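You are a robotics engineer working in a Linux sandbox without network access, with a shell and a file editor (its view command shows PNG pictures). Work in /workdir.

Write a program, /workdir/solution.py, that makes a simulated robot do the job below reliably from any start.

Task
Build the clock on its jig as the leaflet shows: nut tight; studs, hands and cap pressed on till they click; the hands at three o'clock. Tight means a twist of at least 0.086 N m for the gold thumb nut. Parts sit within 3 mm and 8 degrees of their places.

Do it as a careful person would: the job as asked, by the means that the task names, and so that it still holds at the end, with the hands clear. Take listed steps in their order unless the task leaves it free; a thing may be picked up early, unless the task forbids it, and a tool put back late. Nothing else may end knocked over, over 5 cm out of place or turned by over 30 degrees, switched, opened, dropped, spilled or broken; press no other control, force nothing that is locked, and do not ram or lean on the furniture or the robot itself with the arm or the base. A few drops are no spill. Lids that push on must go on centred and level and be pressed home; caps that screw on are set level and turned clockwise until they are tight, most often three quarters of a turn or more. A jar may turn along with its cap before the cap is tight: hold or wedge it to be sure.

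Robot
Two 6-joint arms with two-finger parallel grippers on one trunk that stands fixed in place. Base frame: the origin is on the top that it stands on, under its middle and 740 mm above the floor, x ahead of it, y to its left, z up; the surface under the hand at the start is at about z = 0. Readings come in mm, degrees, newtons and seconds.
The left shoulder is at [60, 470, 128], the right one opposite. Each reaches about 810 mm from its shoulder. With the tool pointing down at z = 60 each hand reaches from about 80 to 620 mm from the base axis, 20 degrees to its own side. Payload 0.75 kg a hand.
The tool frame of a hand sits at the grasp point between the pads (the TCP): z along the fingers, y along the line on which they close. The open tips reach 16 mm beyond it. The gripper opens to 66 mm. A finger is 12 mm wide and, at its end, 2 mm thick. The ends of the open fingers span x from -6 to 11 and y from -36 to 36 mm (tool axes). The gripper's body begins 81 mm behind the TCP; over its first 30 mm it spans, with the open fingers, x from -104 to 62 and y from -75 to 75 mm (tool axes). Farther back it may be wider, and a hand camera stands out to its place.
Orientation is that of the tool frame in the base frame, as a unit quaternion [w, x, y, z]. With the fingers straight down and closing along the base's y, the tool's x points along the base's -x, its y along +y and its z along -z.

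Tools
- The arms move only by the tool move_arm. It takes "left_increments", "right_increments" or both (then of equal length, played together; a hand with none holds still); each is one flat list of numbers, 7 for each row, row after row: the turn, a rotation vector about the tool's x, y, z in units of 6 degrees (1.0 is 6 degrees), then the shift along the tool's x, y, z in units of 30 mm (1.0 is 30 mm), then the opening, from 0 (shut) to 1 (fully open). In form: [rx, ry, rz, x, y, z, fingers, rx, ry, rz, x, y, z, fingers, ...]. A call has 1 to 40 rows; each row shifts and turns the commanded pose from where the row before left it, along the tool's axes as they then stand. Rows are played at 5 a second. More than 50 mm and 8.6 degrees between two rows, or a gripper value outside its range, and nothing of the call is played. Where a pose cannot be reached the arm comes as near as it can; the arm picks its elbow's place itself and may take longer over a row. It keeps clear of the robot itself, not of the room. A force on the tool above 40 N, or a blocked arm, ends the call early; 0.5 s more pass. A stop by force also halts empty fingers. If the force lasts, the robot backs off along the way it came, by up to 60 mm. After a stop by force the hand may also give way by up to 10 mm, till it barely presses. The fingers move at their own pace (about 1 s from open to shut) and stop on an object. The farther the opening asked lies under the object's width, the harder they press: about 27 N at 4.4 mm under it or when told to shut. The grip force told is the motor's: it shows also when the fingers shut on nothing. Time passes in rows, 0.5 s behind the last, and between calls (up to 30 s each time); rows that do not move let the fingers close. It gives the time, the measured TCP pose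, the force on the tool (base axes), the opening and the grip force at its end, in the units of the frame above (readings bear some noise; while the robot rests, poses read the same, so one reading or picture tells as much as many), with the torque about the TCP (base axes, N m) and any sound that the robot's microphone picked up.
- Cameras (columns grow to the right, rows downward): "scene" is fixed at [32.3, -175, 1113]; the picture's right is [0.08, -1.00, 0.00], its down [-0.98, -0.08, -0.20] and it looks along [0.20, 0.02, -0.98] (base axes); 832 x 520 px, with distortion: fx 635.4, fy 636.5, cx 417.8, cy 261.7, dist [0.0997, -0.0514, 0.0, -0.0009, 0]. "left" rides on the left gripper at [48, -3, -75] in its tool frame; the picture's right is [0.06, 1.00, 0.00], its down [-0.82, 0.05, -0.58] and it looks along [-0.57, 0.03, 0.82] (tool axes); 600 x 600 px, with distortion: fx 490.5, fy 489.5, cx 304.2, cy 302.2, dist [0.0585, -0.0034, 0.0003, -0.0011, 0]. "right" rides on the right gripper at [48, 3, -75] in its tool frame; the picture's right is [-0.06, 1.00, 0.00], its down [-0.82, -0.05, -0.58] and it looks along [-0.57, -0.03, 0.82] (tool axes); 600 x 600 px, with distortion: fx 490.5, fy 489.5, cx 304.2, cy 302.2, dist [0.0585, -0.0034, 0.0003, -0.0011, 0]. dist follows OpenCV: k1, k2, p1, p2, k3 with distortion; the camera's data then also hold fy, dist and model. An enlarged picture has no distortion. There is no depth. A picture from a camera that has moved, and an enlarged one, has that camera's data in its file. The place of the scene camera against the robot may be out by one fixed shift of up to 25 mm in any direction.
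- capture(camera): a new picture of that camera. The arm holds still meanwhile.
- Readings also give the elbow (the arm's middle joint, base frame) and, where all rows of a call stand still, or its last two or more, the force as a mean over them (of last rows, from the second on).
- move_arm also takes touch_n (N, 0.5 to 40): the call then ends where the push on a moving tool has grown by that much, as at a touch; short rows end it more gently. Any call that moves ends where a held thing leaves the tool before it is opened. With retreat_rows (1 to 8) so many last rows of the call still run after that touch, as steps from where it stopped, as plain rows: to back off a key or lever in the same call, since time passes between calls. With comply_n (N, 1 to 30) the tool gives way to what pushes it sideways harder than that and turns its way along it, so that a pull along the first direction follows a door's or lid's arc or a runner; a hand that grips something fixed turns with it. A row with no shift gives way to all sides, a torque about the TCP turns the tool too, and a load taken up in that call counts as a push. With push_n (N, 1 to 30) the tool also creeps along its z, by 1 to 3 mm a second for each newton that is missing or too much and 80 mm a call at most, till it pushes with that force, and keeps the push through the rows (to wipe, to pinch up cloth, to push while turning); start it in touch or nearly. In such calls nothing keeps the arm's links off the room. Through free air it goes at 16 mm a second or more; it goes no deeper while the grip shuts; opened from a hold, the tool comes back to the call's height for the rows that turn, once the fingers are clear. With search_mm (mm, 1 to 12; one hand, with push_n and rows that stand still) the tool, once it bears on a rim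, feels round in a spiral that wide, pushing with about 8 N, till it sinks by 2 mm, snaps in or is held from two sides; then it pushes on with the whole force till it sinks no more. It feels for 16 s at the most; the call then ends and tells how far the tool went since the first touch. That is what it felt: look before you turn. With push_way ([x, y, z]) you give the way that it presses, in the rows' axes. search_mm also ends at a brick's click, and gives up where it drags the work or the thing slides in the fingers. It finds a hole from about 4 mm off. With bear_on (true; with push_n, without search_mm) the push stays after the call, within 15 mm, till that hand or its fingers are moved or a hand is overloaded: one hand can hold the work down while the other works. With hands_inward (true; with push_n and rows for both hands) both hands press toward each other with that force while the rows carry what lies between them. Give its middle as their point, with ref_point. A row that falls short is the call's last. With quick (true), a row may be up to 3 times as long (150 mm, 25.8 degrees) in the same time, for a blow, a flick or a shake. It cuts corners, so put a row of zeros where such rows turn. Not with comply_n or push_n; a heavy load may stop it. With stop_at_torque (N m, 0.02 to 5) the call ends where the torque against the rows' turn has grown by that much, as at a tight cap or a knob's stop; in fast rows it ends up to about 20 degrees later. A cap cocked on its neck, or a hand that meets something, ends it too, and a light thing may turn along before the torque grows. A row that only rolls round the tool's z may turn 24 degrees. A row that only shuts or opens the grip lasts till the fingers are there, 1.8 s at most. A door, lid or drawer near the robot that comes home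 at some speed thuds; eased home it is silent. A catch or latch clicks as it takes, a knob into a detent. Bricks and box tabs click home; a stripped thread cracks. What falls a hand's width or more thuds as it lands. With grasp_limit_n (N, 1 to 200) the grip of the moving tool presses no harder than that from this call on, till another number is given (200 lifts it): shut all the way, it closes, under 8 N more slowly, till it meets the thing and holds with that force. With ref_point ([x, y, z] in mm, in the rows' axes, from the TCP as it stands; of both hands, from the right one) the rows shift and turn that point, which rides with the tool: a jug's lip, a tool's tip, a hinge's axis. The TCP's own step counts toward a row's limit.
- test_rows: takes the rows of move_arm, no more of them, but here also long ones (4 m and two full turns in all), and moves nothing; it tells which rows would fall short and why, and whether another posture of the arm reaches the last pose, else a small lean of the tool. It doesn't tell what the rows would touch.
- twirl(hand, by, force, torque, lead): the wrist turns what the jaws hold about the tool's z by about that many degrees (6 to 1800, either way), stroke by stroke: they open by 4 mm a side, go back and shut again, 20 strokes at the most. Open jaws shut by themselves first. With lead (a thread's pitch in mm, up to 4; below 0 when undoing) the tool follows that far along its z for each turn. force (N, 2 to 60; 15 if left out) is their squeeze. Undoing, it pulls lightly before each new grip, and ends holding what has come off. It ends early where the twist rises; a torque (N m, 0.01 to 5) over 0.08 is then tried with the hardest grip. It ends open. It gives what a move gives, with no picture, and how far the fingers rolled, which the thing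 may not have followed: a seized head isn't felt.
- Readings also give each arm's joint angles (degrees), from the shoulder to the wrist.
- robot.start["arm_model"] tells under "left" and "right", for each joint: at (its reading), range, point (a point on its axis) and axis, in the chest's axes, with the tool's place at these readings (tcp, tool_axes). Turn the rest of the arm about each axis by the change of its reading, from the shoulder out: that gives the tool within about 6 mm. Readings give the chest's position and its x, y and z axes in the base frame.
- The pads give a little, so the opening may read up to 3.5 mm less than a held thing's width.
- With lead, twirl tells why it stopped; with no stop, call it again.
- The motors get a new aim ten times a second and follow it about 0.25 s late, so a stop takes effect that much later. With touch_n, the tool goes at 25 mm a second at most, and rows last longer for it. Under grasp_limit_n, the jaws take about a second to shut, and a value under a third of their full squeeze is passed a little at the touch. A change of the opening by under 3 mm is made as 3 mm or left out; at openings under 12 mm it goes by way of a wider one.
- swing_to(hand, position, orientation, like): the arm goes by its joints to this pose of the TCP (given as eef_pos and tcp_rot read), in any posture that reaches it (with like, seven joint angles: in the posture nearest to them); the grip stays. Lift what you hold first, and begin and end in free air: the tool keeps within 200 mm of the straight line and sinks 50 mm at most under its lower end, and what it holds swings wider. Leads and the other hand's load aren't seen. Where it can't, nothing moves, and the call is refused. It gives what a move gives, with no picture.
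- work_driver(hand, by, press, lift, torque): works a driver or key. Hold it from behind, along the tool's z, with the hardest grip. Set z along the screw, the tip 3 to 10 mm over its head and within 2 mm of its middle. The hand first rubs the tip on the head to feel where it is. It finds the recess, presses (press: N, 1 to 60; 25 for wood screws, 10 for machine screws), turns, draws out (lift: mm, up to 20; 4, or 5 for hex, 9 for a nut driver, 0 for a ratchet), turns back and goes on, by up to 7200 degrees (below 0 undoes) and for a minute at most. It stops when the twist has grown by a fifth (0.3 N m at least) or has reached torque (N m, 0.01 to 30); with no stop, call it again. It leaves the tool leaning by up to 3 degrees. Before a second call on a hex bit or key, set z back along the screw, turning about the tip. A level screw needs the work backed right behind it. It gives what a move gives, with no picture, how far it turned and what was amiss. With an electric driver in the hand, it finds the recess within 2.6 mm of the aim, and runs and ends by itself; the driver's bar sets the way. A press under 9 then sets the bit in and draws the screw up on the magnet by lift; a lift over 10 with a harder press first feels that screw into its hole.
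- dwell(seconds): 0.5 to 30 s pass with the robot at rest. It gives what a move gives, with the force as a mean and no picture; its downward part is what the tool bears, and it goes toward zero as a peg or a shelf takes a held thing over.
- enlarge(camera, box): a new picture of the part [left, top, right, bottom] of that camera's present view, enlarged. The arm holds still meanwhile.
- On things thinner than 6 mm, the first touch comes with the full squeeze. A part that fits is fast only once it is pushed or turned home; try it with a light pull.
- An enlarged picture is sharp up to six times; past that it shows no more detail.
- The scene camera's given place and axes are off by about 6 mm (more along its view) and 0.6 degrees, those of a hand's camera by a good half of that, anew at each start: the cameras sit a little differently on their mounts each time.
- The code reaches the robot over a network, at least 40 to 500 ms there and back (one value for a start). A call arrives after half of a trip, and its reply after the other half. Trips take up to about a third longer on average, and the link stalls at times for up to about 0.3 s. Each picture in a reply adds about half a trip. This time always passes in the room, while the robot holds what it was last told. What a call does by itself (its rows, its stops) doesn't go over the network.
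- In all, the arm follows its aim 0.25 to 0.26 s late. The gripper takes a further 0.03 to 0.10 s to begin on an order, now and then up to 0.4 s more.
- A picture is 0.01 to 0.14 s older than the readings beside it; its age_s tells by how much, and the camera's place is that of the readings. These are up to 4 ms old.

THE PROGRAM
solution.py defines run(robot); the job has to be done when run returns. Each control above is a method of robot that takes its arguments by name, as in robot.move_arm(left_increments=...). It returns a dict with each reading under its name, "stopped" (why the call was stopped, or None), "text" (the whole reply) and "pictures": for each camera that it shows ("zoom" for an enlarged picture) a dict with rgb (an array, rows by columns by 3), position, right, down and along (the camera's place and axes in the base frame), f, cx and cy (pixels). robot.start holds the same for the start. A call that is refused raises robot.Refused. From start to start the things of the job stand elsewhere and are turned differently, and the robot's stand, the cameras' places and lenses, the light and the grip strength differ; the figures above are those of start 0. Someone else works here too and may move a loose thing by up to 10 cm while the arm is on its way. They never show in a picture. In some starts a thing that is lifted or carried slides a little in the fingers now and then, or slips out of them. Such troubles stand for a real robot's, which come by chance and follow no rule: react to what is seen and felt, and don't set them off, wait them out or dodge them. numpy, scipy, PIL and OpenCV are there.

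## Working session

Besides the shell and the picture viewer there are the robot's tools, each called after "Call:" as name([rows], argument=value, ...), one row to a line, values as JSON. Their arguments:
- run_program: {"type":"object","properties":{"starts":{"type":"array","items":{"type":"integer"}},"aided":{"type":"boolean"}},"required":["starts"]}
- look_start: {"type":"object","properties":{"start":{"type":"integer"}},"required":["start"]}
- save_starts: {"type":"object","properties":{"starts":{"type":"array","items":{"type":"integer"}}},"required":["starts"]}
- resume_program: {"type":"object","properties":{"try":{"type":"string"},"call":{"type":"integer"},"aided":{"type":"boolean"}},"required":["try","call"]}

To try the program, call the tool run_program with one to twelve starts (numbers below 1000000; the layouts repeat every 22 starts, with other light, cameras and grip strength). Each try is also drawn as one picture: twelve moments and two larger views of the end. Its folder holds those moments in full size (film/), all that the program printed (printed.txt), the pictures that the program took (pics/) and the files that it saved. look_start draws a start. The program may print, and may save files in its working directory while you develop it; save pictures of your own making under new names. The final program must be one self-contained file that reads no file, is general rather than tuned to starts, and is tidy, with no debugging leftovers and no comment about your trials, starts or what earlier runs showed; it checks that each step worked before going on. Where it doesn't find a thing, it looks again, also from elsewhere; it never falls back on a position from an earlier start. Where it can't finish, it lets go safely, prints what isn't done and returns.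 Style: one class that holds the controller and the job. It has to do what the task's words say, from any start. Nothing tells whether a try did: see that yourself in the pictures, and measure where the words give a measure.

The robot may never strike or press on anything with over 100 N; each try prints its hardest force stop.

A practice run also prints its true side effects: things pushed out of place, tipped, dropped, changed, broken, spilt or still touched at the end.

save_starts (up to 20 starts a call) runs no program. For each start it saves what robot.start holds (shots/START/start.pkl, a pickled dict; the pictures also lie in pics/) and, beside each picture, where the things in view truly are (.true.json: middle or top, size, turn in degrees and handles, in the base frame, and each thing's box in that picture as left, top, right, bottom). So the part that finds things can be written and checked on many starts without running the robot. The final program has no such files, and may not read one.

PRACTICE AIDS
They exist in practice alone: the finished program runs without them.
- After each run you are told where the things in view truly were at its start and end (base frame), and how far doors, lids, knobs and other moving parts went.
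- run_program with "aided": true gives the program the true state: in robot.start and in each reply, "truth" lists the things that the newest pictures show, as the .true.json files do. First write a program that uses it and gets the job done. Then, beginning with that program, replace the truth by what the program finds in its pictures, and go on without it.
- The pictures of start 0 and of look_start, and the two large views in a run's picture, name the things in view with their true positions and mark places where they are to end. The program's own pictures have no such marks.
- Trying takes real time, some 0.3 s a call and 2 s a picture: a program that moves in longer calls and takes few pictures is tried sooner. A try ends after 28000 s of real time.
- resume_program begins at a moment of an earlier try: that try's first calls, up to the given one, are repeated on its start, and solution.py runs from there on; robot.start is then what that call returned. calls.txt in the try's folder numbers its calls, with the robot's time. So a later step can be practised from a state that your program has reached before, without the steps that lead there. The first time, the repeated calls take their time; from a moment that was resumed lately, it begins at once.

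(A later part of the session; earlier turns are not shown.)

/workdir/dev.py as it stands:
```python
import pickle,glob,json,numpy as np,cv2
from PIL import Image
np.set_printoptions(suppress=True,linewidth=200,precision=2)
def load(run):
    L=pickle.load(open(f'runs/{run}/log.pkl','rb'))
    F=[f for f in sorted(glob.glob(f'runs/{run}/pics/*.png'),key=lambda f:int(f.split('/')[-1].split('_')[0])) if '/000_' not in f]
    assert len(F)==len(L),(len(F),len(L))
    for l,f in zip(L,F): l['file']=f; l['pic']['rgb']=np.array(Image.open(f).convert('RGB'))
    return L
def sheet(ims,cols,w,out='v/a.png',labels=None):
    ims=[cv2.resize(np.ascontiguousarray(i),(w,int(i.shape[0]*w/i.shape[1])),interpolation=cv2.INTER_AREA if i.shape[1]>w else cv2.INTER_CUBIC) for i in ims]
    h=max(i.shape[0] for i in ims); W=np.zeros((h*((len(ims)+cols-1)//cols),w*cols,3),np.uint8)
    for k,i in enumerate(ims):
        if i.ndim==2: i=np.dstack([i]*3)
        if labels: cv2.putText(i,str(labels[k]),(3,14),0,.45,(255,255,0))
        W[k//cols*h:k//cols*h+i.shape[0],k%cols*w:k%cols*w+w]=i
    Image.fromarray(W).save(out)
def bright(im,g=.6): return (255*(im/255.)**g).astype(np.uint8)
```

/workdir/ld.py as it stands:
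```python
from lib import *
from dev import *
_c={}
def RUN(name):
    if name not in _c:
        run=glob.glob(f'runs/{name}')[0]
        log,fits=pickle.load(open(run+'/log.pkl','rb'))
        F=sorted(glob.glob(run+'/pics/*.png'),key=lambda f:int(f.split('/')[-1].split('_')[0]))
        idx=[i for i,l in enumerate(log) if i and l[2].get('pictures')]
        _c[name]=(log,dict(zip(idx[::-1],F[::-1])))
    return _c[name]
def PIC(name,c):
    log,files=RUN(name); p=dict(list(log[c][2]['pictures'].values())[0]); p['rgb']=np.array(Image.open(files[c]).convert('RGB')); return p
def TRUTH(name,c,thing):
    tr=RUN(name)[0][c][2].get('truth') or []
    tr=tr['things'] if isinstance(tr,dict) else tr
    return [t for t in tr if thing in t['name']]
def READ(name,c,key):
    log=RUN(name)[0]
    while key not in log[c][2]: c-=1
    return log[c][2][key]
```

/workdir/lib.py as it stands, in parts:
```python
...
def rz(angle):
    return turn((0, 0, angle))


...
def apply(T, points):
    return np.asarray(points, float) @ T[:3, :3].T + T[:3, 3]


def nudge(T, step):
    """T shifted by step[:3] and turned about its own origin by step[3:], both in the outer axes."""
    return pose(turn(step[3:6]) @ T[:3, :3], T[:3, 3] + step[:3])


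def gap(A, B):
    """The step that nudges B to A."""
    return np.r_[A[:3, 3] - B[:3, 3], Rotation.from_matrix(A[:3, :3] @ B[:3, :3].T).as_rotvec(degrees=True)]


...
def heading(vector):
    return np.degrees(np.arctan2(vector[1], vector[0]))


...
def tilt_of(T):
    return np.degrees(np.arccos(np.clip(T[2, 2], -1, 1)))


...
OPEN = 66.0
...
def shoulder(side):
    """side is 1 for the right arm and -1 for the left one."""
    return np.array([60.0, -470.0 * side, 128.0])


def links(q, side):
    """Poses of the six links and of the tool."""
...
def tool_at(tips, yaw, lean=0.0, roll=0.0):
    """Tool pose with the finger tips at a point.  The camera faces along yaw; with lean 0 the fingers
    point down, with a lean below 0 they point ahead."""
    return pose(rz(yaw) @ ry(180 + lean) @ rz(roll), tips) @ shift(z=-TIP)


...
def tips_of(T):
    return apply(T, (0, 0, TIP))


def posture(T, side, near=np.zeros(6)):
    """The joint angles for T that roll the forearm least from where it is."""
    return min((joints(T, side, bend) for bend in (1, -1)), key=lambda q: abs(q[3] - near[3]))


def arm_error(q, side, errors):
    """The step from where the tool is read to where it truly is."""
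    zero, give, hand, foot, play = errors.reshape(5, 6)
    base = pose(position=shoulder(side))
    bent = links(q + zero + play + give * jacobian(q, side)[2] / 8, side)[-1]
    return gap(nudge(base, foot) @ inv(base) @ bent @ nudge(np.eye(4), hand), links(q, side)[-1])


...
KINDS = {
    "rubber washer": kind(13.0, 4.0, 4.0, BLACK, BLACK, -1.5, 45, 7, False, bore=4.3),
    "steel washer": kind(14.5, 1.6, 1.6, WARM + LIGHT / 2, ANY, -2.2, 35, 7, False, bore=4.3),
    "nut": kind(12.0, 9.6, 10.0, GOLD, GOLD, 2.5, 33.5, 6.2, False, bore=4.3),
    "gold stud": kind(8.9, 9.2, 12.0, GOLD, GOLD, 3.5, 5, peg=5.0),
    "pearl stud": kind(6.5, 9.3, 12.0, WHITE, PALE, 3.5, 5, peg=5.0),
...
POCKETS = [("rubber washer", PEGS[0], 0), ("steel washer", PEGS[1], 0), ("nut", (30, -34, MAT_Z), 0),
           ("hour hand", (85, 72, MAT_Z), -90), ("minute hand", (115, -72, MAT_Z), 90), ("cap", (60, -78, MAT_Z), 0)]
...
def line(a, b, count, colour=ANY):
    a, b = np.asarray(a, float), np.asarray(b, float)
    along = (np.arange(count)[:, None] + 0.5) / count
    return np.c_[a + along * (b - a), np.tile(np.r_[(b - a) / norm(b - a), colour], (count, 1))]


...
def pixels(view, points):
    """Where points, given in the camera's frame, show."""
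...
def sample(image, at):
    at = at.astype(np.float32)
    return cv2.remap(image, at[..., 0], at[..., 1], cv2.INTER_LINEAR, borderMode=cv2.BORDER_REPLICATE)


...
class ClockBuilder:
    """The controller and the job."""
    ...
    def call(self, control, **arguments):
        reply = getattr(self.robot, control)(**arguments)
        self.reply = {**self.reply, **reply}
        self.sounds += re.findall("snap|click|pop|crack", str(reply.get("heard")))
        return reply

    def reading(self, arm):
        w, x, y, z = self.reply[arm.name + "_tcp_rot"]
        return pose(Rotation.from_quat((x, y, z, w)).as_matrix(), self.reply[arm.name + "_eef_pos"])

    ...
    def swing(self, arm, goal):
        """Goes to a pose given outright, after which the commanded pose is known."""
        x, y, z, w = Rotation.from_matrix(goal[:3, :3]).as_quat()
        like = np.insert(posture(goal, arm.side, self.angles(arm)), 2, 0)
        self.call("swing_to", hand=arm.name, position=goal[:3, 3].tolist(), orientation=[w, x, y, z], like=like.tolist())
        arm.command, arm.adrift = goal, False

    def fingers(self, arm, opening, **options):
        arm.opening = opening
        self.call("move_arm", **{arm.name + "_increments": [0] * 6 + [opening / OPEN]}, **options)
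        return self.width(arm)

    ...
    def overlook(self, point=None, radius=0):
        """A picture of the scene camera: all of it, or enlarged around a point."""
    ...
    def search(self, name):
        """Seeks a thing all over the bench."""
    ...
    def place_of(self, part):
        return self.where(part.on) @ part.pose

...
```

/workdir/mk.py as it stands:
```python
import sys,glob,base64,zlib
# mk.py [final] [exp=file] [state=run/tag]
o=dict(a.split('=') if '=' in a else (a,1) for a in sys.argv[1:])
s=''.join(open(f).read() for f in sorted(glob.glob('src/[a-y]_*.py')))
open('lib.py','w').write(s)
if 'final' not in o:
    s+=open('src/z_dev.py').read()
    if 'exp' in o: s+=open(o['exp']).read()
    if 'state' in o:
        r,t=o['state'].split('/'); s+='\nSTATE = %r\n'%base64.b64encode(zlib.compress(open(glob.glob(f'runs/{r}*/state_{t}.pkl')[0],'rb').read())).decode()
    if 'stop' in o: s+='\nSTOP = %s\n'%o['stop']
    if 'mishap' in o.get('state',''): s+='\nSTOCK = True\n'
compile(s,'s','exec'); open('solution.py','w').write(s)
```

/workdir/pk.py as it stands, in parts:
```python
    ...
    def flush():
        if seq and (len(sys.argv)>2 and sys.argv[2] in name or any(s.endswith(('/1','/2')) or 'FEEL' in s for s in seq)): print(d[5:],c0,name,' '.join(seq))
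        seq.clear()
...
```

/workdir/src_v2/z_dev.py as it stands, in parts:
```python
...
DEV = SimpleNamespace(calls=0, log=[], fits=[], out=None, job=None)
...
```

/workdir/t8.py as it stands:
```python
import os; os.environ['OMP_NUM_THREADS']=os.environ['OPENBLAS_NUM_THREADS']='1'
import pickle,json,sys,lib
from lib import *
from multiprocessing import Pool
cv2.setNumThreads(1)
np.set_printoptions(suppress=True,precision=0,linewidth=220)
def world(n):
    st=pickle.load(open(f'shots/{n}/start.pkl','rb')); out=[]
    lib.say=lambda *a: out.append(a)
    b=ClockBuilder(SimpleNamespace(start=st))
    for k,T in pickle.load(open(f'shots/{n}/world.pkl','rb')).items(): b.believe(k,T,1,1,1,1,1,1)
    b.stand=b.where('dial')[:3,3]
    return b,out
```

View /workdir/runs/031_start41/film.png

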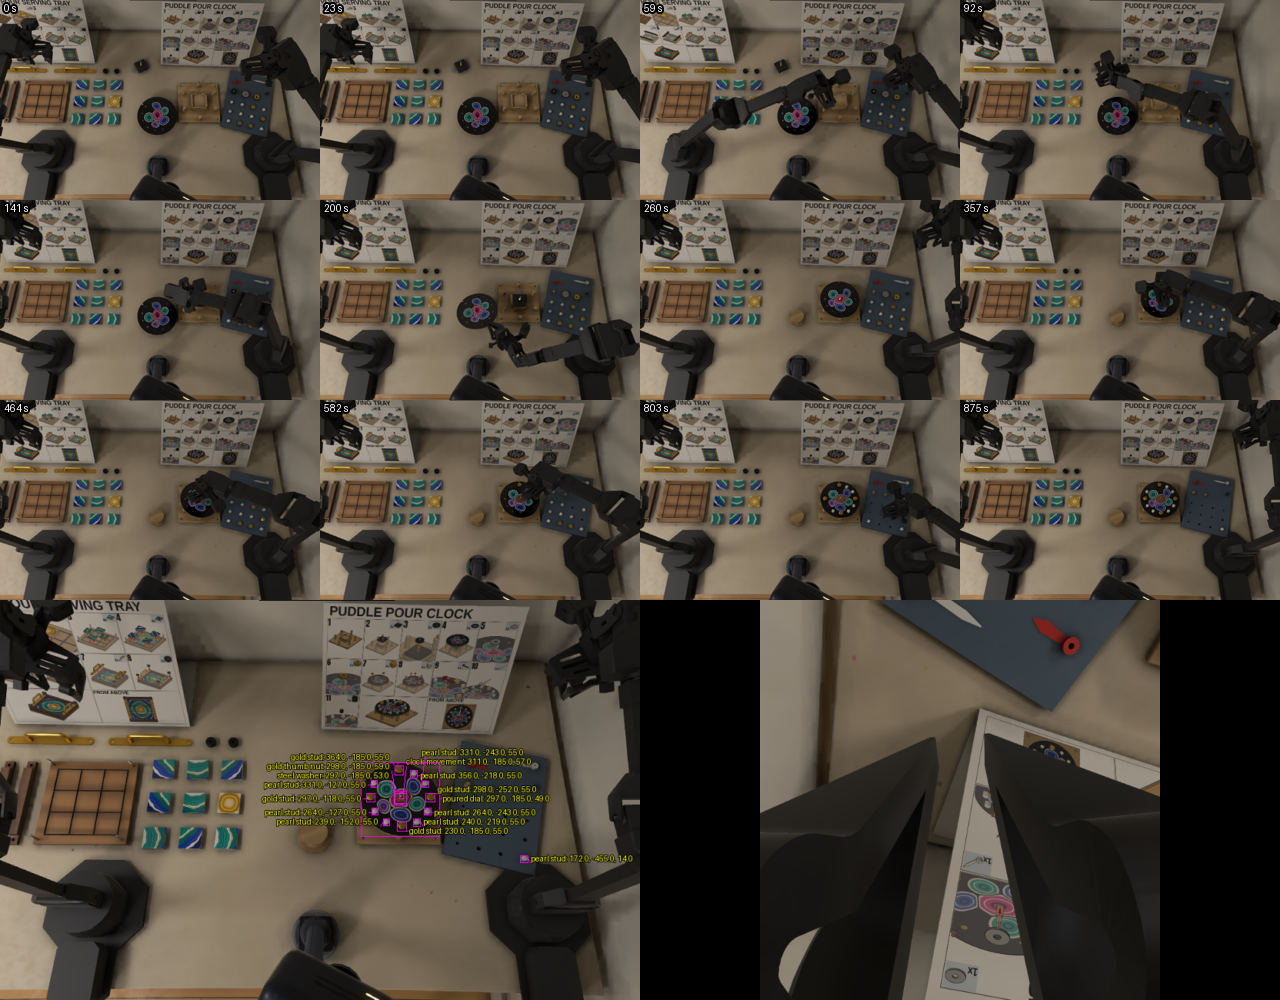

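```bash
cd /workdir && cat > t13.py <<'E'
from t8 import *
for n in range(22):
    b,out=world(n); P=[b.place_of(p)[:3,3] for p in b.parts if KINDS[p.name].peg]
    d=sorted((norm((p-shoulder(1))[:2]),heading(p-shoulder(1))) for p in P)
    print(n,np.round(d[:3]).ravel(),end=' | ')
E
python3 t13.py; grep -l test_rows x*.py; cat > x20.py <<'E'
def run(robot):
    self=ClockBuilder(robot); arm=self.right; out=open('out.txt','w')
    def rows(T,goals,opening):
        R=[]
        for G in goals:
            s=gap(G,T); A=T[:3,:3].T; R+=list(np.r_[A@s[3:]/6,A@s[:3]/30,opening/OPEN]); T=G
        return [float(x) for x in R]
    self.swing(arm,tool_at((250,-450,80),0))
    for opening in (27,16):
      self.fingers(arm,opening)
      for az in (8,):
        for z in (14,20):
          for lean in (0,15,30,45,60):
            res=[]
            for roll in (0,45,90,135,180):
                radii=np.arange(170,90,-2.5)
                G=[tool_at(np.r_[shoulder(1)[:2],z]+rz(az)@(r,0,0),az,lean,roll) for r in radii]
                first=[tool_at((250,-450,80),0,0,roll*k/3) for k in (1,2,3)]
                try:
                    t=robot.test_rows(right_increments=rows(arm.command,first+G,opening))['text']
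                except Exception as e: t=repr(e)
                m=re.search(r'row (\d+)[^)]*',t)
                res.append('%5.0f%s'%(radii[max(int(m.group(1))-4,0)],'b' if 'body' in m.group(0) else '?') if m else '  all ')
                if lean==0 and roll in(0,90) and z==14 and opening==27: print(t[:700],file=out)
            print(opening,az,z,lean,*res,file=out); out.flush()
E
python3 mk.py exp=x20.py
```

```text
0 [140.   0. 142.  20. 159.  37.] | 1 [151.   4. 160.  21. 181.  36.] | 2 [162.  12. 164.  -4. 174.  28.] | 3 [125.  11. 130. -10. 139.  31.] | 4 [151.   2. 165.  19. 190.  32.] | 5 [178.  -2. 184.  13. 202.  26.] | 6 [141.  14. 164.  30. 185.   9.] | 7 [165.   4. 174.  20. 194.  33.] | 8 [135.   2. 143.  21. 166.  37.] | 9 [200.   2. 218.  14. 244.  -1.] | 10 [140.  15. 161.  32. 185.  11.] | 11 [139.  11. 145.  -8. 150.  30.] | 12 [161.   6. 163. -11. 173.  22.] | 13 [211.  -4. 215.   9. 229.  21.] | 14 [136.   2. 149.  21. 175.  35.] | 15 [161.   7. 168.  -9. 168.  24.] | 16 [156. -15. 157.   3. 172.  19.] | 17 [142.  -3. 144.  16. 161.  33.] | 18 [164.   6. 167.  23. 175. -10.] | 19 [124.   4. 147.  23. 169.  -0.] | 20 [131.   7. 138.  27. 142. -13.] | 21 [142.   8. 156.  26. 182.  39.] | x7.py
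```

Call:
run_program(starts=[41], aided=true)

```text
start 41: the program crashed; ended at 3 s after 2 calls; force stops 0; side effects: none; picture: runs/032_start41/film.png
truly, at the start (base frame, mm): clock movement middle [481.0, 102.0, 30.0], turned 28.0 degrees; poured dial middle [221.0, 7.0, 43.0], turned -38.0 degrees; rubber washer middle [349.0, -348.0, 22.0], turned 76.0 degrees; steel washer middle [336.0, -401.0, 21.0], turned 76.0 degrees; gold thumb nut middle [323.0, -451.0, 16.0], turned 76.0 degrees; gold stud middle [218.0, -464.0, 14.0], turned 76.0 degrees; gold stud middle [274.0, -429.0, 14.0], turned 76.0 degrees; gold stud middle [196.0, -360.0, 14.0], turned 76.0 degrees; gold stud middle [185.0, -406.0, 14.0], turned 76.0 degrees; pearl stud middle [208.0, -313.0, 14.0], turned 76.0 degrees; pearl stud middle [241.0, -371.0, 14.0], turned 76.0 degrees; pearl stud middle [173.0, -453.0, 14.0], turned 76.0 degrees; pearl stud middle [297.0, -335.0, 14.0], turned 76.0 degrees; pearl stud middle [229.0, -417.0, 14.0], turned 76.0 degrees; pearl stud middle [262.0, -475.0, 14.0], turned 76.0 degrees; pearl stud middle [286.0, -382.0, 14.0], turned 76.0 degrees
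truly, at the end (base frame, mm): clock movement middle [481.0, 102.0, 30.0], turned 28.0 degrees; poured dial middle [221.0, 7.0, 43.0], turned -38.0 degrees; rubber washer middle [349.0, -348.0, 22.0], turned 76.0 degrees; steel washer middle [336.0, -401.0, 21.0], turned 76.0 degrees; gold thumb nut middle [323.0, -451.0, 16.0], turned 76.0 degrees; gold stud middle [218.0, -464.0, 14.0], turned 76.0 degrees; gold stud middle [274.0, -429.0, 14.0], turned 76.0 degrees; gold stud middle [196.0, -360.0, 14.0], turned 76.0 degrees; gold stud middle [185.0, -406.0, 14.0], turned 76.0 degrees; pearl stud middle [208.0, -313.0, 14.0], turned 76.0 degrees; pearl stud middle [241.0, -371.0, 14.0], turned 76.0 degrees; pearl stud middle [173.0, -453.0, 14.0], turned 76.0 degrees; pearl stud middle [297.0, -335.0, 14.0], turned 76.0 degrees; pearl stud middle [229.0, -417.0, 14.0], turned 76.0 degrees; pearl stud middle [262.0, -475.0, 14.0], turned 76.0 degrees; pearl stud middle [286.0, -382.0, 14.0], turned 76.0 degrees
0 fingers 27 -> 26.9 0.1
Traceback (most recent call last):
  File "solution.py", line 1786, in run
    self.fingers(arm,opening)
    ~~~~~~~~~~~~^^^^^^^^^^^^^
  File "solution.py", line 1711, in g
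    r = f(self, *a, **k); after(self, r, *a, **k); return r
                          ~~~~~^^^^^^^^^^^^^^^^^^
  File "solution.py", line 1724, in <lambda>
    _wrap('fingers', lambda self, r, arm, o, **k: say('fingers', o, '->', r, self.reply[arm.name + '_gripper_force']))
                                                  ~~~^^^^^^^^^^^^^^^^^^^^^^^^^^^^^^^^^^^^^^^^^^^^^^^^^^^^^^^^^^^^^^^^
  File "solution.py", line 1686, in say
    print(DEV.calls, *a, file=DEV.out); DEV.out.flush()
                                        ^^^^^^^^^^^^^
AttributeError: 'NoneType' object has no attribute 'flush'
```

```bash
cd /workdir && cat runs/032*/out.txt
```

```text
(no output)
```

```bash
cd /workdir && sed -i "s/out=open('out.txt','w')/out=DEV.out=open('out.txt','w')/" x20.py && python3 mk.py exp=x20.py
```

```text
(no output)
```

Call:
run_program(starts=[41], aided=true)

```text
start 41: the program ran to its end; ended at 20 s after 103 calls; force stops 0; side effects: none; picture: runs/033_start41/film.png
truly, at the start (base frame, mm): clock movement middle [481.0, 102.0, 30.0], turned 28.0 degrees; poured dial middle [221.0, 7.0, 43.0], turned -38.0 degrees; rubber washer middle [349.0, -348.0, 22.0], turned 76.0 degrees; steel washer middle [336.0, -401.0, 21.0], turned 76.0 degrees; gold thumb nut middle [323.0, -451.0, 16.0], turned 76.0 degrees; gold stud middle [218.0, -464.0, 14.0], turned 76.0 degrees; gold stud middle [274.0, -429.0, 14.0], turned 76.0 degrees; gold stud middle [196.0, -360.0, 14.0], turned 76.0 degrees; gold stud middle [185.0, -406.0, 14.0], turned 76.0 degrees; pearl stud middle [208.0, -313.0, 14.0], turned 76.0 degrees; pearl stud middle [241.0, -371.0, 14.0], turned 76.0 degrees; pearl stud middle [173.0, -453.0, 14.0], turned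 76.0 degrees; pearl stud middle [297.0, -335.0, 14.0], turned 76.0 degrees; pearl stud middle [229.0, -417.0, 14.0], turned 76.0 degrees; pearl stud middle [262.0, -475.0, 14.0], turned 76.0 degrees; pearl stud middle [286.0, -382.0, 14.0], turned 76.0 degrees
truly, at the end (base frame, mm): clock movement middle [481.0, 102.0, 30.0], turned 28.0 degrees; poured dial middle [221.0, 7.0, 43.0], turned -38.0 degrees; rubber washer middle [349.0, -348.0, 22.0], turned 76.0 degrees; steel washer middle [336.0, -401.0, 21.0], turned 76.0 degrees; gold thumb nut middle [323.0, -451.0, 16.0], turned 76.0 degrees; gold stud middle [218.0, -464.0, 14.0], turned 76.0 degrees; gold stud middle [274.0, -429.0, 14.0], turned 76.0 degrees; gold stud middle [196.0, -360.0, 14.0], turned 76.0 degrees; gold stud middle [185.0, -406.0, 14.0], turned 76.0 degrees; pearl stud middle [208.0, -313.0, 14.0], turned 76.0 degrees; pearl stud middle [241.0, -371.0, 14.0], turned 76.0 degrees; pearl stud middle [173.0, -453.0, 14.0], turned 76.0 degrees; pearl stud middle [297.0, -335.0, 14.0], turned 76.0 degrees; pearl stud middle [229.0, -417.0, 14.0], turned 76.0 degrees; pearl stud middle [262.0, -475.0, 14.0], turned 76.0 degrees; pearl stud middle [286.0, -382.0, 14.0], turned 76.0 degrees
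```

```bash
cd /workdir && cat runs/033*/out.txt
```

```text
0 fingers 27 -> 26.9 0.1
right hand would fall short: row 17, 18, 19, 20, 21, 22, 23, 24, 25, 26, 27, 28, 29, 30, 31, 32, 33, 34, 35 (row 17: the arm would meet the robot's body; short by 4.0 mm and 0.0 degrees; no clear posture reaches the last pose from here)
right hand would fall short: row 13, 14, 15, 16, 17, 18, 19, 20, 21, 22, 23, 24, 25, 26, 27, 28, 29, 30, 31, 32, 33, 34, 35 (row 13: the arm would meet the robot's body; short by 6.0 mm and 0.0 degrees; no clear posture reaches the last pose from here)
27 8 14 0   138b   150b   148b   155b   170?
27 8 14 15   118b   130b   132b   135b   170?
27 8 14 30   112b   118b   120b   118b   170?
27 8 14 45   108b   112b   115b   115b   170?
27 8 14 60   100b   110b   112b   110b   170?
27 8 20 0   135b   150b   148b   152b   170?
27 8 20 15   115b   128b   132b   135b   170?
27 8 20 30   115b   118b   120b   118b   170?
27 8 20 45   112b   118b   118b   115b   170?
27 8 20 60   108b   112b   118b   115b   170?
0 fingers 16 -> 16.0 0.1
16 8 14 0   138b   150b   142b   150b   170?
16 8 14 15   118b   128b   128b   130b   170?
16 8 14 30   112b   115b   115b   112b   170?
16 8 14 45   108b   110b   112b   110b   170?
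16 8 14 60   100b   105b   105b   105b   170?
16 8 20 0   135b   148b   142b   150b   170?
16 8 20 15   115b   122b   128b   130b   170?
16 8 20 30   115b   115b   115b   112b   170?
16 8 20 45   110b   112b   112b   112b   170?
16 8 20 60   108b   112b   110b   108b   170?
```

```bash
cd /workdir && cat > t14.py <<'E'
from ld import *
log,_=RUN('031_start41')
for c in (556,558,560,561,562,563):
    d=log[c][2]['dev']; r=lambda T:(np.round([norm((tips_of(T)-shoulder(1))[:2]),heading(tips_of(T)-shoulder(1)),tips_of(T)[2],180-tilt_of(T)],1))
    print(c,d['q'].round(1),'read',r(links(d['q'],1)[-1]),'aim',r(links(d['aim'],1)[-1]),'cmd',r(d['command']))
s=pickle.load(open('runs/031_start41/state_17.pkl','rb')); print(s['errors'][:30].reshape(5,6).round(1))
tr=log[0][2]['truth']; tr=tr['things'] if isinstance(tr,dict) else tr
print(sorted(set(t['name'] for t in tr)))
for d in sorted(glob.glob('runs/030_*')):
    s=pickle.load(open(d+'/state_end.pkl','rb')); e=s['errors'][:30]; o=[]
    for yaw,lean in((5,30),(170,-30),(-160,-30)):
        T=tool_at((180,-455,14),yaw,lean); q=posture(T,1); o.append((tips_of(nudge(T,arm_error(q,1,e)))-tips_of(T)).round(0))
    tr=pickle.load(open(d+'/log.pkl','rb'))[0][0][2]['truth']; tr=tr['things'] if isinstance(tr,dict) else tr
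    t=min((t['centre'] for t in tr if 'stud' in t['name']),key=lambda c:c[0]); M=nudge(s['anchors']['mat'],s['errors'][s['slots']['mat']])
    p=min((apply(M,p[1]) for p in POCKETS),key=lambda p:norm(p-t))
    print(d[9:],*o,'mine-true',(p-t)[:2].round(),'read-true x',[round(p[0]-x[0]-t[0]) for x in o])
E
python3 t14.py; python3 fits.py 031_start41 2 500 r557 r559
```

```text
556 [ 12.   -6.9 139.3   2.4  79.9  -3.4] read [129.7  15.9  48.4  32.3] aim [129.6  16.2  45.2  32.1] cmd [129.9  16.2  42.7  32.1]
558 [ 11.3  -5.9 142.4   2.   75.4  -3. ] read [121.1  14.9  32.   32. ] aim [121.3  15.5  29.8  32.1] cmd [121.2  15.1  28.3  32.1]
560 [ 11.3  -5.4 143.    2.   74.4  -3. ] read [119.8  14.8  28.   31.9] aim [116.8  15.2  22.1  32.1] cmd [116.8  15.6  19.6  32.2]
561 [ 11.4  -5.  143.5   1.9  73.5  -2.7] read [118.   14.7  24.4  32. ] aim [114.3  15.1  17.7  32.1] cmd [112.7  15.5  14.   32.4]
562 [ 11.4  -5.  143.5   1.9  73.4  -2.7] read [117.8  14.7  24.3  32.1] aim [114.4  15.1  17.7  32.1] cmd [117.8  14.7  24.3  32.1]
563 [ 11.4  -5.  143.6   1.9  73.4  -2.7] read [117.6  14.7  24.2  32.1] aim [114.4  15.1  17.7  32.1] cmd [117.6  14.7  24.2  32.1]
[[ 1.8  0.5 -0.1 -6.4 -2.  -2.2]
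 [ 0.   0.  -0.1  0.4  0.1  0. ]
 [ 3.4 -0.1 -0.5 -0.1 -0.1 -1.1]
 [-2.   1.9 -1.8 -0.2 -0.6  0. ]
 [-0.1 -0.  -0.1  0.   0.1  0.3]]
['clock movement', 'gold stud', 'gold thumb nut', 'pearl stud', 'poured dial', 'rubber washer', 'steel washer']
start12 [-7. -6.  6.] [-2. -5.  2.] [-0. -5.  3.] mine-true [-4. -1.] read-true x [3, -2, -4]
start14 [-0.  5. -2.] [ 6.  4. -5.] [ 5.  8. -5.] mine-true [1. 2.] read-true x [1, -5, -4]
start15 [ 3. -1.  0.] [ 8. -2. -3.] [ 9.  1. -3.] mine-true [5. 1.] read-true x [2, -3, -4]
start16 [ 1. -3.  0.] [ 6. -3. -4.] [ 8.  0. -3.] mine-true [3. 1.] read-true x [2, -3, -5]
start17 [-0.  2.  2.] [ 6.  1. -1.] [ 5.  2. -1.] mine-true [2. 1.] read-true x [2, -4, -3]
start18 [ 0.  4. -0.] [ 6.  3. -4.] [ 6.  5. -4.] mine-true [-0.  4.] read-true x [0, -6, -6]
start21 [-1. 17.  4.] [ 8. 16.  2.] [-0. 17. -0.] mine-true [1. 3.] read-true x [2, -7, 1]
start25 [4. 2. 2.] [ 9.  1. -2.] [ 9.  4. -2.] mine-true [4. 2.] read-true x [0, -5, -5]
start28 [2. 5. 2.] [ 9.  4. -1.] [ 6.  6. -1.] mine-true [2. 1.] read-true x [0, -7, -4]
start41 [  2. -20.  -2.] [  4. -18.  -7.] [ 11. -14.  -5.] mine-true [ 1. -8.] read-true x [-1, -3, -10]
start42 [-6.  2.  4.] [ 1.  2. -0.] [-0.  3. -0.] mine-true [-4.  0.] read-true x [2, -5, -4]
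start5 [ 7. 14. -1.] [16. 12. -3.] [10. 15. -5.] mine-true [7. 3.] read-true x [0, -9, -3]
```

View /workdir/v/a.png

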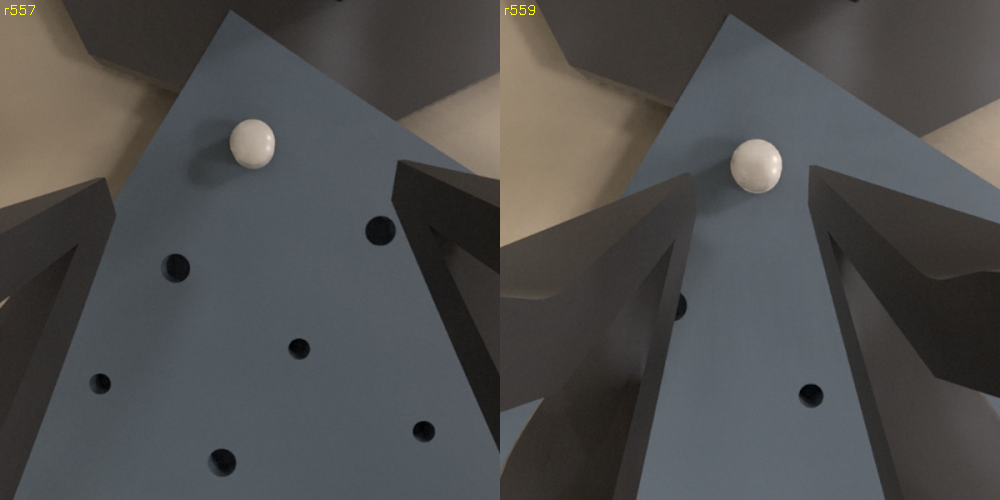

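```bash
cd /workdir && cat > x21.py <<'E'
def run(robot):
    out=DEV.out=open('out.txt','w'); self=ClockBuilder(robot); arm=self.right
    def rows(T,goals,opening):
        R=[]
        for G in goals:
            s=gap(G,T); A=T[:3,:3].T; R+=list(np.r_[A@s[3:]/6,A@s[:3]/30,opening/OPEN]); T=G
        return [float(x) for x in R]
    self.swing(arm,tool_at((250,-450,80),0)); self.fingers(arm,27)
    for az in (0,8,16):
        for lean in (30,38,45,52):
            res=[]
            for z in (9,13,17,21,26):
                radii=np.arange(130,95,-1.)
                G=[tool_at(np.r_[shoulder(1)[:2],z]+rz(az)@(r,0,0),az,lean) for r in [180]+list(radii)]
                t=robot.test_rows(right_increments=rows(arm.command,G,27))['text']
                m=re.search(r'row (\d+).*short by ([\d.]+)',t)
                res.append('%4.0f/%s'%(radii[max(int(m.group(1))-2,0)],m.group(2)) if m else '  all ')
            print(az,lean,*res,file=out); out.flush()
    for k,roll in enumerate((90,0)):
        self.swing(arm,tool_at((190,-100,330),70,-90,roll)); robot.dwell(seconds=1)
        T=self.reading(arm); v=self.overlook(apply(T,(0,0,-85)),125); pickle.dump((T,v.image[...,:3].astype(np.float16),v.camera,v.focal,v.centre),open('hand%d.pkl'%k,'wb'))
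E
python3 mk.py exp=x21.py; python3 - <<'E'
import json,glob
for n in (19,3,20,8,14):
    f=glob.glob(f'/workdir/shots/pics/{n}_*scene*.true.json')+glob.glob(f'/workdir/shots/{n}/pics/*scene*.true.json'); print(f[:1])
E
ls shots/pics | head -5
```

```text
['/workdir/shots/19/pics/000_scene.true.json']
['/workdir/shots/3/pics/000_scene.true.json']
['/workdir/shots/20/pics/000_scene.true.json']
['/workdir/shots/8/pics/000_scene.true.json']
['/workdir/shots/14/pics/000_scene.true.json']ls: cannot access 'shots/pics': No such file or directory
```

Call:
run_program(starts=[63], aided=true)

```text
start 63: the program ran to its end; ended at 17 s after 68 calls; force stops 0; side effects: none; picture: runs/034_start63/film.png
truly, at the start (base frame, mm): clock movement middle [481.0, 102.0, 30.0], turned 28.0 degrees; poured dial middle [221.0, 7.0, 43.0], turned -38.0 degrees; rubber washer middle [349.0, -348.0, 22.0], turned 76.0 degrees; steel washer middle [336.0, -401.0, 21.0], turned 76.0 degrees; gold thumb nut middle [323.0, -451.0, 16.0], turned 76.0 degrees; gold stud middle [218.0, -464.0, 14.0], turned 76.0 degrees; gold stud middle [274.0, -429.0, 14.0], turned 76.0 degrees; gold stud middle [196.0, -360.0, 14.0], turned 76.0 degrees; gold stud middle [185.0, -406.0, 14.0], turned 76.0 degrees; pearl stud middle [208.0, -313.0, 14.0], turned 76.0 degrees; pearl stud middle [241.0, -371.0, 14.0], turned 76.0 degrees; pearl stud middle [173.0, -453.0, 14.0], turned 76.0 degrees; pearl stud middle [297.0, -336.0, 14.0], turned 76.0 degrees; pearl stud middle [229.0, -418.0, 14.0], turned 76.0 degrees; pearl stud middle [262.0, -475.0, 14.0], turned 76.0 degrees; pearl stud middle [286.0, -382.0, 14.0], turned 76.0 degrees
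truly, at the end (base frame, mm): clock movement middle [481.0, 102.0, 30.0], turned 28.0 degrees; poured dial middle [221.0, 7.0, 43.0], turned -38.0 degrees; rubber washer middle [349.0, -348.0, 22.0], turned 76.0 degrees; steel washer middle [336.0, -401.0, 21.0], turned 76.0 degrees; gold stud middle [218.0, -464.0, 14.0], turned 76.0 degrees; gold stud middle [274.0, -429.0, 14.0], turned 76.0 degrees; gold stud middle [196.0, -360.0, 14.0], turned 76.0 degrees; gold stud middle [185.0, -406.0, 14.0], turned 76.0 degrees; pearl stud middle [208.0, -313.0, 14.0], turned 76.0 degrees; pearl stud middle [241.0, -371.0, 14.0], turned 76.0 degrees; pearl stud middle [173.0, -453.0, 14.0], turned 76.0 degrees; pearl stud middle [297.0, -336.0, 14.0], turned 76.0 degrees; pearl stud middle [229.0, -418.0, 14.0], turned 76.0 degrees; pearl stud middle [262.0, -475.0, 14.0], turned 76.0 degrees; pearl stud middle [286.0, -382.0, 14.0], turned 76.0 degrees; pearl stud middle [253.0, -324.0, 14.0], turned 76.0 degrees
```

```bash
cd /workdir && cat runs/034*/out.txt; cat > t15.py <<'E'
from ld import *
ims=[]
for k in (0,1):
    T,im,C,f,c=pickle.load(open(glob.glob('runs/034*')[0]+'/hand%d.pkl'%k,'rb')); v=SimpleNamespace(focal=f,centre=c,lens=np.zeros(5))
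    z,x=np.meshgrid(np.arange(-220,40,.4),np.arange(-140,110,.4),indexing='ij'); P=np.stack([x,0*x,z] if k==0 else [0*x-60,x+15,z],-1)
    o=bright(np.clip(sample(im.astype(np.float32),pixels(v,apply(inv(C)@T,P))),0,255).astype(np.uint8),.5).copy()
    for a in range(-140,110,20): cv2.line(o,(int((a+140)/.4),0),(int((a+140)/.4),650),(255,255*(a!=0),0),1); cv2.putText(o,str(a+15*k),(int((a+140)/.4),12),0,.35,(255,0,0))
    for a in range(-220,40,20): cv2.line(o,(0,int((a+220)/.4)),(650,int((a+220)/.4)),(255,255*(a!=0),0),1); cv2.putText(o,str(a),(0,int((a+220)/.4)),0,.35,(255,0,0))
    ims.append(o)
Image.fromarray(np.hstack(ims)).save('v/a.png')
E
python3 t15.py
```

```text
0 fingers 27 -> 27.0 0.0
0 30  109/4.0  111/3.0  112/3.0  113/3.0  115/3.0
0 38  105/4.0  107/4.0  109/4.0  111/3.0  114/3.0
0 45  101/4.0  104/4.0  107/4.0  109/4.0  114/3.0
0 52   98/3.0  101/4.0  105/3.0  108/3.0  113/4.0
8 30  111/3.0  112/3.0  113/4.0  115/3.0  117/3.0
8 38  107/3.0  109/3.0  111/3.0  113/3.0  116/3.0
8 45  103/3.0  106/3.0  109/3.0  111/3.0  115/4.0
8 52   99/4.0  103/3.0  107/3.0  110/3.0  115/4.0
16 30  113/3.0  114/4.0  116/3.0  117/4.0  119/3.0
16 38  109/4.0  111/4.0  113/4.0  115/3.0  118/4.0
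16 45  106/3.0  108/4.0  111/4.0  114/3.0  118/4.0
16 52  102/3.0  105/4.0  110/3.0  112/4.0  118/3.0
```

View /workdir/v/a.png

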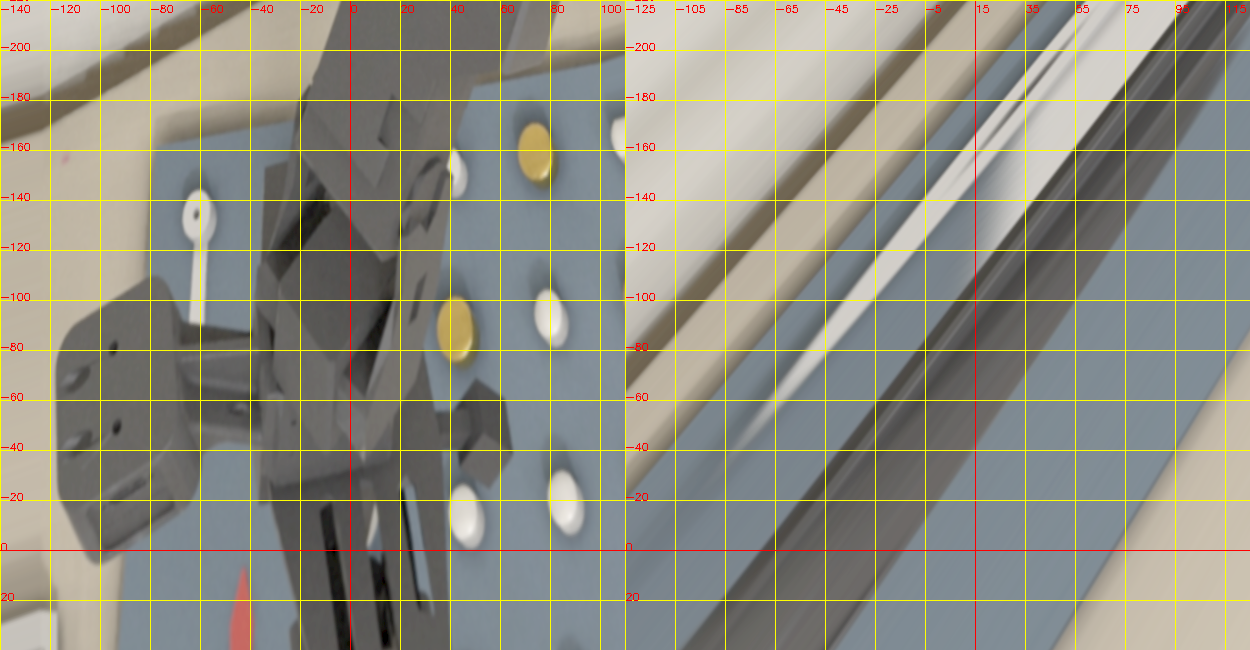

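```bash
cd /workdir && python3 - <<'E'
from ld import *
for k in (0,1):
    T,im,C,f,c=pickle.load(open(glob.glob('runs/034*')[0]+'/hand%d.pkl'%k,'rb')); print(T.round(2),tool_at((190,-100,330),70,-90,(90,0)[k]).round(2),C.round(2),f,c)
E
tail -8 runs/034*/calls.txt | cut -c1-250; ls runs/034*/pics
```

```text
[[  -0.9     0.08    0.43  312.3 ]
 [   0.2     0.95    0.24 -335.9 ]
 [  -0.39    0.3    -0.87  126.8 ]
 [   0.      0.      0.      1.  ]] [[  -0.94   -0.      0.34  184.53]
 [   0.34   -0.      0.94 -115.04]
 [  -0.      1.      0.    330.  ]
 [   0.      0.      0.      1.  ]] [[  -0.04   -0.96    0.28  -31.6 ]
 [  -1.      0.03   -0.01    6.7 ]
 [  -0.     -0.28   -0.96 1136.5 ]
 [   0.      0.      0.      1.  ]] [2064.3 2064.3] [-311.6  354.7]
[[  -0.88   -0.      0.48  322.1 ]
 [   0.15    0.95    0.28 -329.1 ]
 [  -0.45    0.31   -0.83  134.  ]
 [   0.      0.      0.      1.  ]] [[   0.     -0.94    0.34  184.53]
 [   0.      0.34    0.94 -115.04]
 [  -1.      0.      0.    330.  ]
 [   0.      0.      0.      1.  ]] [[  -0.04   -0.96    0.28  -31.6 ]
 [  -1.      0.03   -0.01    6.7 ]
 [  -0.     -0.28   -0.96 1136.5 ]
 [   0.      0.      0.      1.  ]] [2053.4 2053.4] [-301.8  368.1]
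61 10.0 s test_rows
62 10.1 s test_rows
63 11.8 s swing_to
64 13.4 s dwell
65 13.5 s enlarge
66 14.8 s swing_to
67 16.4 s dwell
68 16.5 s enlarge
000_left.json
000_left.png
000_right.json
000_right.png
000_scene.json
000_scene.png
067_zoom.json
067_zoom.png
071_zoom.json
071_zoom.png
```

```bash
cd /workdir && cat > x21.py <<'E'
def run(robot):
    out=DEV.out=open('out.txt','w'); self=ClockBuilder(robot); arm=self.right
    self.swing(arm,tool_at((300,-300,250),40,-30,0)); print(self.reply['text'],file=out)
    for k,roll in enumerate((90,0)):
        G=tool_at((250,-20,330),70,-90,roll); s=gap(G,arm.command); R=[]
        for i in range(20):
            A=arm.command[:3,:3].T; R+=list(np.r_[A@s[3:]/120,A@s[:3]/600,.4]); arm.command=nudge(arm.command,s/20)
        self.call('move_arm',right_increments=[float(x) for x in R]); print(self.reply['text'][-300:],file=out)
        T=self.reading(arm); v=self.overlook(apply(T,(0,0,-85)),135); pickle.dump((T,v.image[...,:3].astype(np.float16),v.camera,v.focal,v.centre),open('hand%d.pkl'%k,'wb'))
E
python3 mk.py exp=x21.py; sed -i 's/034/035/' t15.py
```

```text
(no output)
```

Call:
run_program(starts=[63], aided=true)

```text
start 63: the program ran to its end; ended at 12 s after 5 calls; force stops 0; side effects: none; picture: runs/035_start63/film.png
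truly, at the start (base frame, mm): clock movement middle [481.0, 102.0, 30.0], turned 28.0 degrees; poured dial middle [221.0, 7.0, 43.0], turned -38.0 degrees; rubber washer middle [349.0, -348.0, 22.0], turned 76.0 degrees; steel washer middle [336.0, -401.0, 21.0], turned 76.0 degrees; gold thumb nut middle [323.0, -451.0, 16.0], turned 76.0 degrees; gold stud middle [218.0, -464.0, 14.0], turned 76.0 degrees; gold stud middle [274.0, -429.0, 14.0], turned 76.0 degrees; gold stud middle [196.0, -360.0, 14.0], turned 76.0 degrees; gold stud middle [185.0, -406.0, 14.0], turned 76.0 degrees; pearl stud middle [208.0, -313.0, 14.0], turned 76.0 degrees; pearl stud middle [241.0, -371.0, 14.0], turned 76.0 degrees; pearl stud middle [173.0, -453.0, 14.0], turned 76.0 degrees; pearl stud middle [297.0, -336.0, 14.0], turned 76.0 degrees; pearl stud middle [229.0, -418.0, 14.0], turned 76.0 degrees; pearl stud middle [262.0, -475.0, 14.0], turned 76.0 degrees; pearl stud middle [286.0, -382.0, 14.0], turned 76.0 degrees
truly, at the end (base frame, mm): clock movement middle [481.0, 102.0, 30.0], turned 28.0 degrees; poured dial middle [221.0, 7.0, 43.0], turned -38.0 degrees; rubber washer middle [349.0, -348.0, 22.0], turned 76.0 degrees; steel washer middle [336.0, -401.0, 21.0], turned 76.0 degrees; gold thumb nut middle [323.0, -451.0, 16.0], turned 76.0 degrees; gold stud middle [196.0, -360.0, 14.0], turned 76.0 degrees; gold stud middle [185.0, -406.0, 14.0], turned 76.0 degrees; pearl stud middle [208.0, -313.0, 14.0], turned 76.0 degrees; pearl stud middle [173.0, -453.0, 14.0], turned 76.0 degrees; pearl stud middle [297.0, -336.0, 14.0], turned 76.0 degrees; pearl stud middle [262.0, -475.0, 14.0], turned 76.0 degrees; short hour hand middle [398.0, -379.0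, 15.0], turned -104.0 degrees; long minute hand middle [403.0, -482.0, 15.0], turned -14.0 degrees; black end cap middle [341.0, -501.0, 16.0], turned 76.0 degrees; gold handle middle [458.0, 412.0, 19.0], turned 90.0 degrees; tray leaflet middle [597.0, 530.0, 133.0], turned -90.0 degrees
```

```bash
cd /workdir && grep -v "^left\|^chest" runs/035*/out.txt; python3 t15.py
```

```text
(no output)
```

View /workdir/v/a.png

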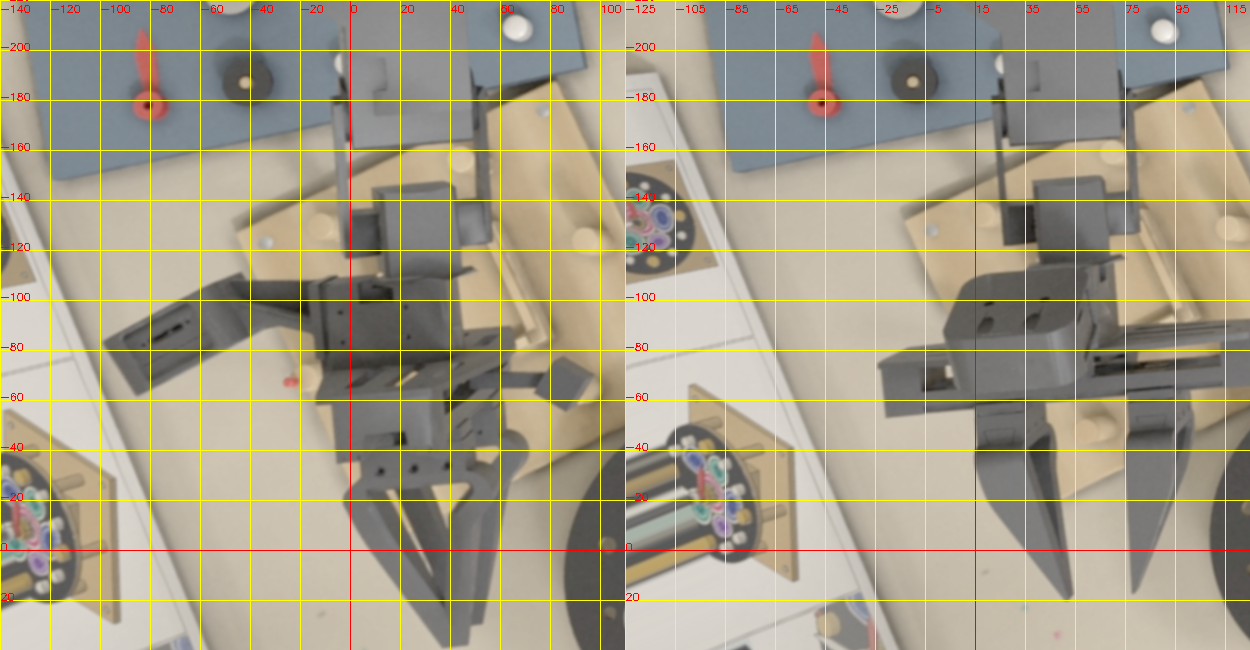

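```bash
cd /workdir && cat > x21.py <<'E'
def run(robot):
    out=DEV.out=open('out.txt','w'); self=ClockBuilder(robot); arm=self.right; D=[]
    def rows(T,goals,opening):
        R=[]
        for G in goals:
            s=gap(G,T); A=T[:3,:3].T; R+=list(np.r_[A@s[3:]/6,A@s[:3]/30,opening/OPEN]); T=G
        return [float(x) for x in R]
    self.swing(arm,tool_at((250,-450,80),0))
    def probe(y,z,yaw,lean,op):
        xs=np.arange(198,160,-1.)
        G=[tool_at((x,y,z),yaw,lean) for x in [240]+list(xs)]
        t=robot.test_rows(right_increments=rows(arm.command,G,op))['text']
        m=re.search(r'row (\d+).*short by ([\d.]+)',t)
        v=xs[max(int(m.group(1))-2,0)]+float(m.group(2)) if m else 160; D.append((y,z,yaw,lean,op,v)); return '%3.0f'%v
    for op in (27,13):
      self.fingers(arm,op)
      for y in (-495,-470,-453,-440,-420): print(op,y,*[probe(y,15,yaw,39,op) for yaw in (-30,-15,0,8,15,30,45)],file=out)
      for lean in (20,31,39): print(op,'lean',lean,*[probe(-450,z,8,lean,op) for z in (10,15,20,25,30,40,50,60,80,100)],file=out)
    self.fingers(arm,66)
    for lean in (20,31,39): print(66,'lean',lean,*[probe(-450,z,8,lean,66) for z in (10,15,20,25,30,40,50,60,80,100)],file=out)
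    pickle.dump(D,open('guard.pkl','wb')); out.flush()
E
python3 mk.py exp=x21.py
```

```text
(no output)
```

Call:
run_program(starts=[63], aided=true)

```text
start 63: the program ran to its end; ended at 24 s after 164 calls; force stops 0; side effects: none; picture: runs/036_start63/film.png
truly, at the start (base frame, mm): clock movement middle [481.0, 102.0, 30.0], turned 28.0 degrees; poured dial middle [221.0, 7.0, 43.0], turned -38.0 degrees; rubber washer middle [349.0, -348.0, 22.0], turned 76.0 degrees; steel washer middle [336.0, -401.0, 21.0], turned 76.0 degrees; gold thumb nut middle [323.0, -451.0, 16.0], turned 76.0 degrees; gold stud middle [218.0, -464.0, 14.0], turned 76.0 degrees; gold stud middle [274.0, -429.0, 14.0], turned 76.0 degrees; gold stud middle [196.0, -360.0, 14.0], turned 76.0 degrees; gold stud middle [185.0, -406.0, 14.0], turned 76.0 degrees; pearl stud middle [208.0, -313.0, 14.0], turned 76.0 degrees; pearl stud middle [241.0, -371.0, 14.0], turned 76.0 degrees; pearl stud middle [173.0, -453.0, 14.0], turned 76.0 degrees; pearl stud middle [297.0, -336.0, 14.0], turned 76.0 degrees; pearl stud middle [229.0, -418.0, 14.0], turned 76.0 degrees; pearl stud middle [262.0, -475.0, 14.0], turned 76.0 degrees; pearl stud middle [286.0, -382.0, 14.0], turned 76.0 degrees
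truly, at the end (base frame, mm): clock movement middle [481.0, 102.0, 30.0], turned 28.0 degrees; poured dial middle [221.0, 7.0, 43.0], turned -38.0 degrees; rubber washer middle [349.0, -348.0, 22.0], turned 76.0 degrees; steel washer middle [336.0, -401.0, 21.0], turned 76.0 degrees; gold thumb nut middle [323.0, -451.0, 16.0], turned 76.0 degrees; gold stud middle [218.0, -464.0, 14.0], turned 76.0 degrees; gold stud middle [274.0, -429.0, 14.0], turned 76.0 degrees; gold stud middle [196.0, -360.0, 14.0], turned 76.0 degrees; gold stud middle [185.0, -406.0, 14.0], turned 76.0 degrees; pearl stud middle [208.0, -313.0, 14.0], turned 76.0 degrees; pearl stud middle [241.0, -371.0, 14.0], turned 76.0 degrees; pearl stud middle [173.0, -453.0, 14.0], turned 76.0 degrees; pearl stud middle [297.0, -336.0, 14.0], turned 76.0 degrees; pearl stud middle [229.0, -418.0, 14.0], turned 76.0 degrees; pearl stud middle [262.0, -475.0, 14.0], turned 76.0 degrees; pearl stud middle [286.0, -382.0, 14.0], turned 76.0 degrees
```

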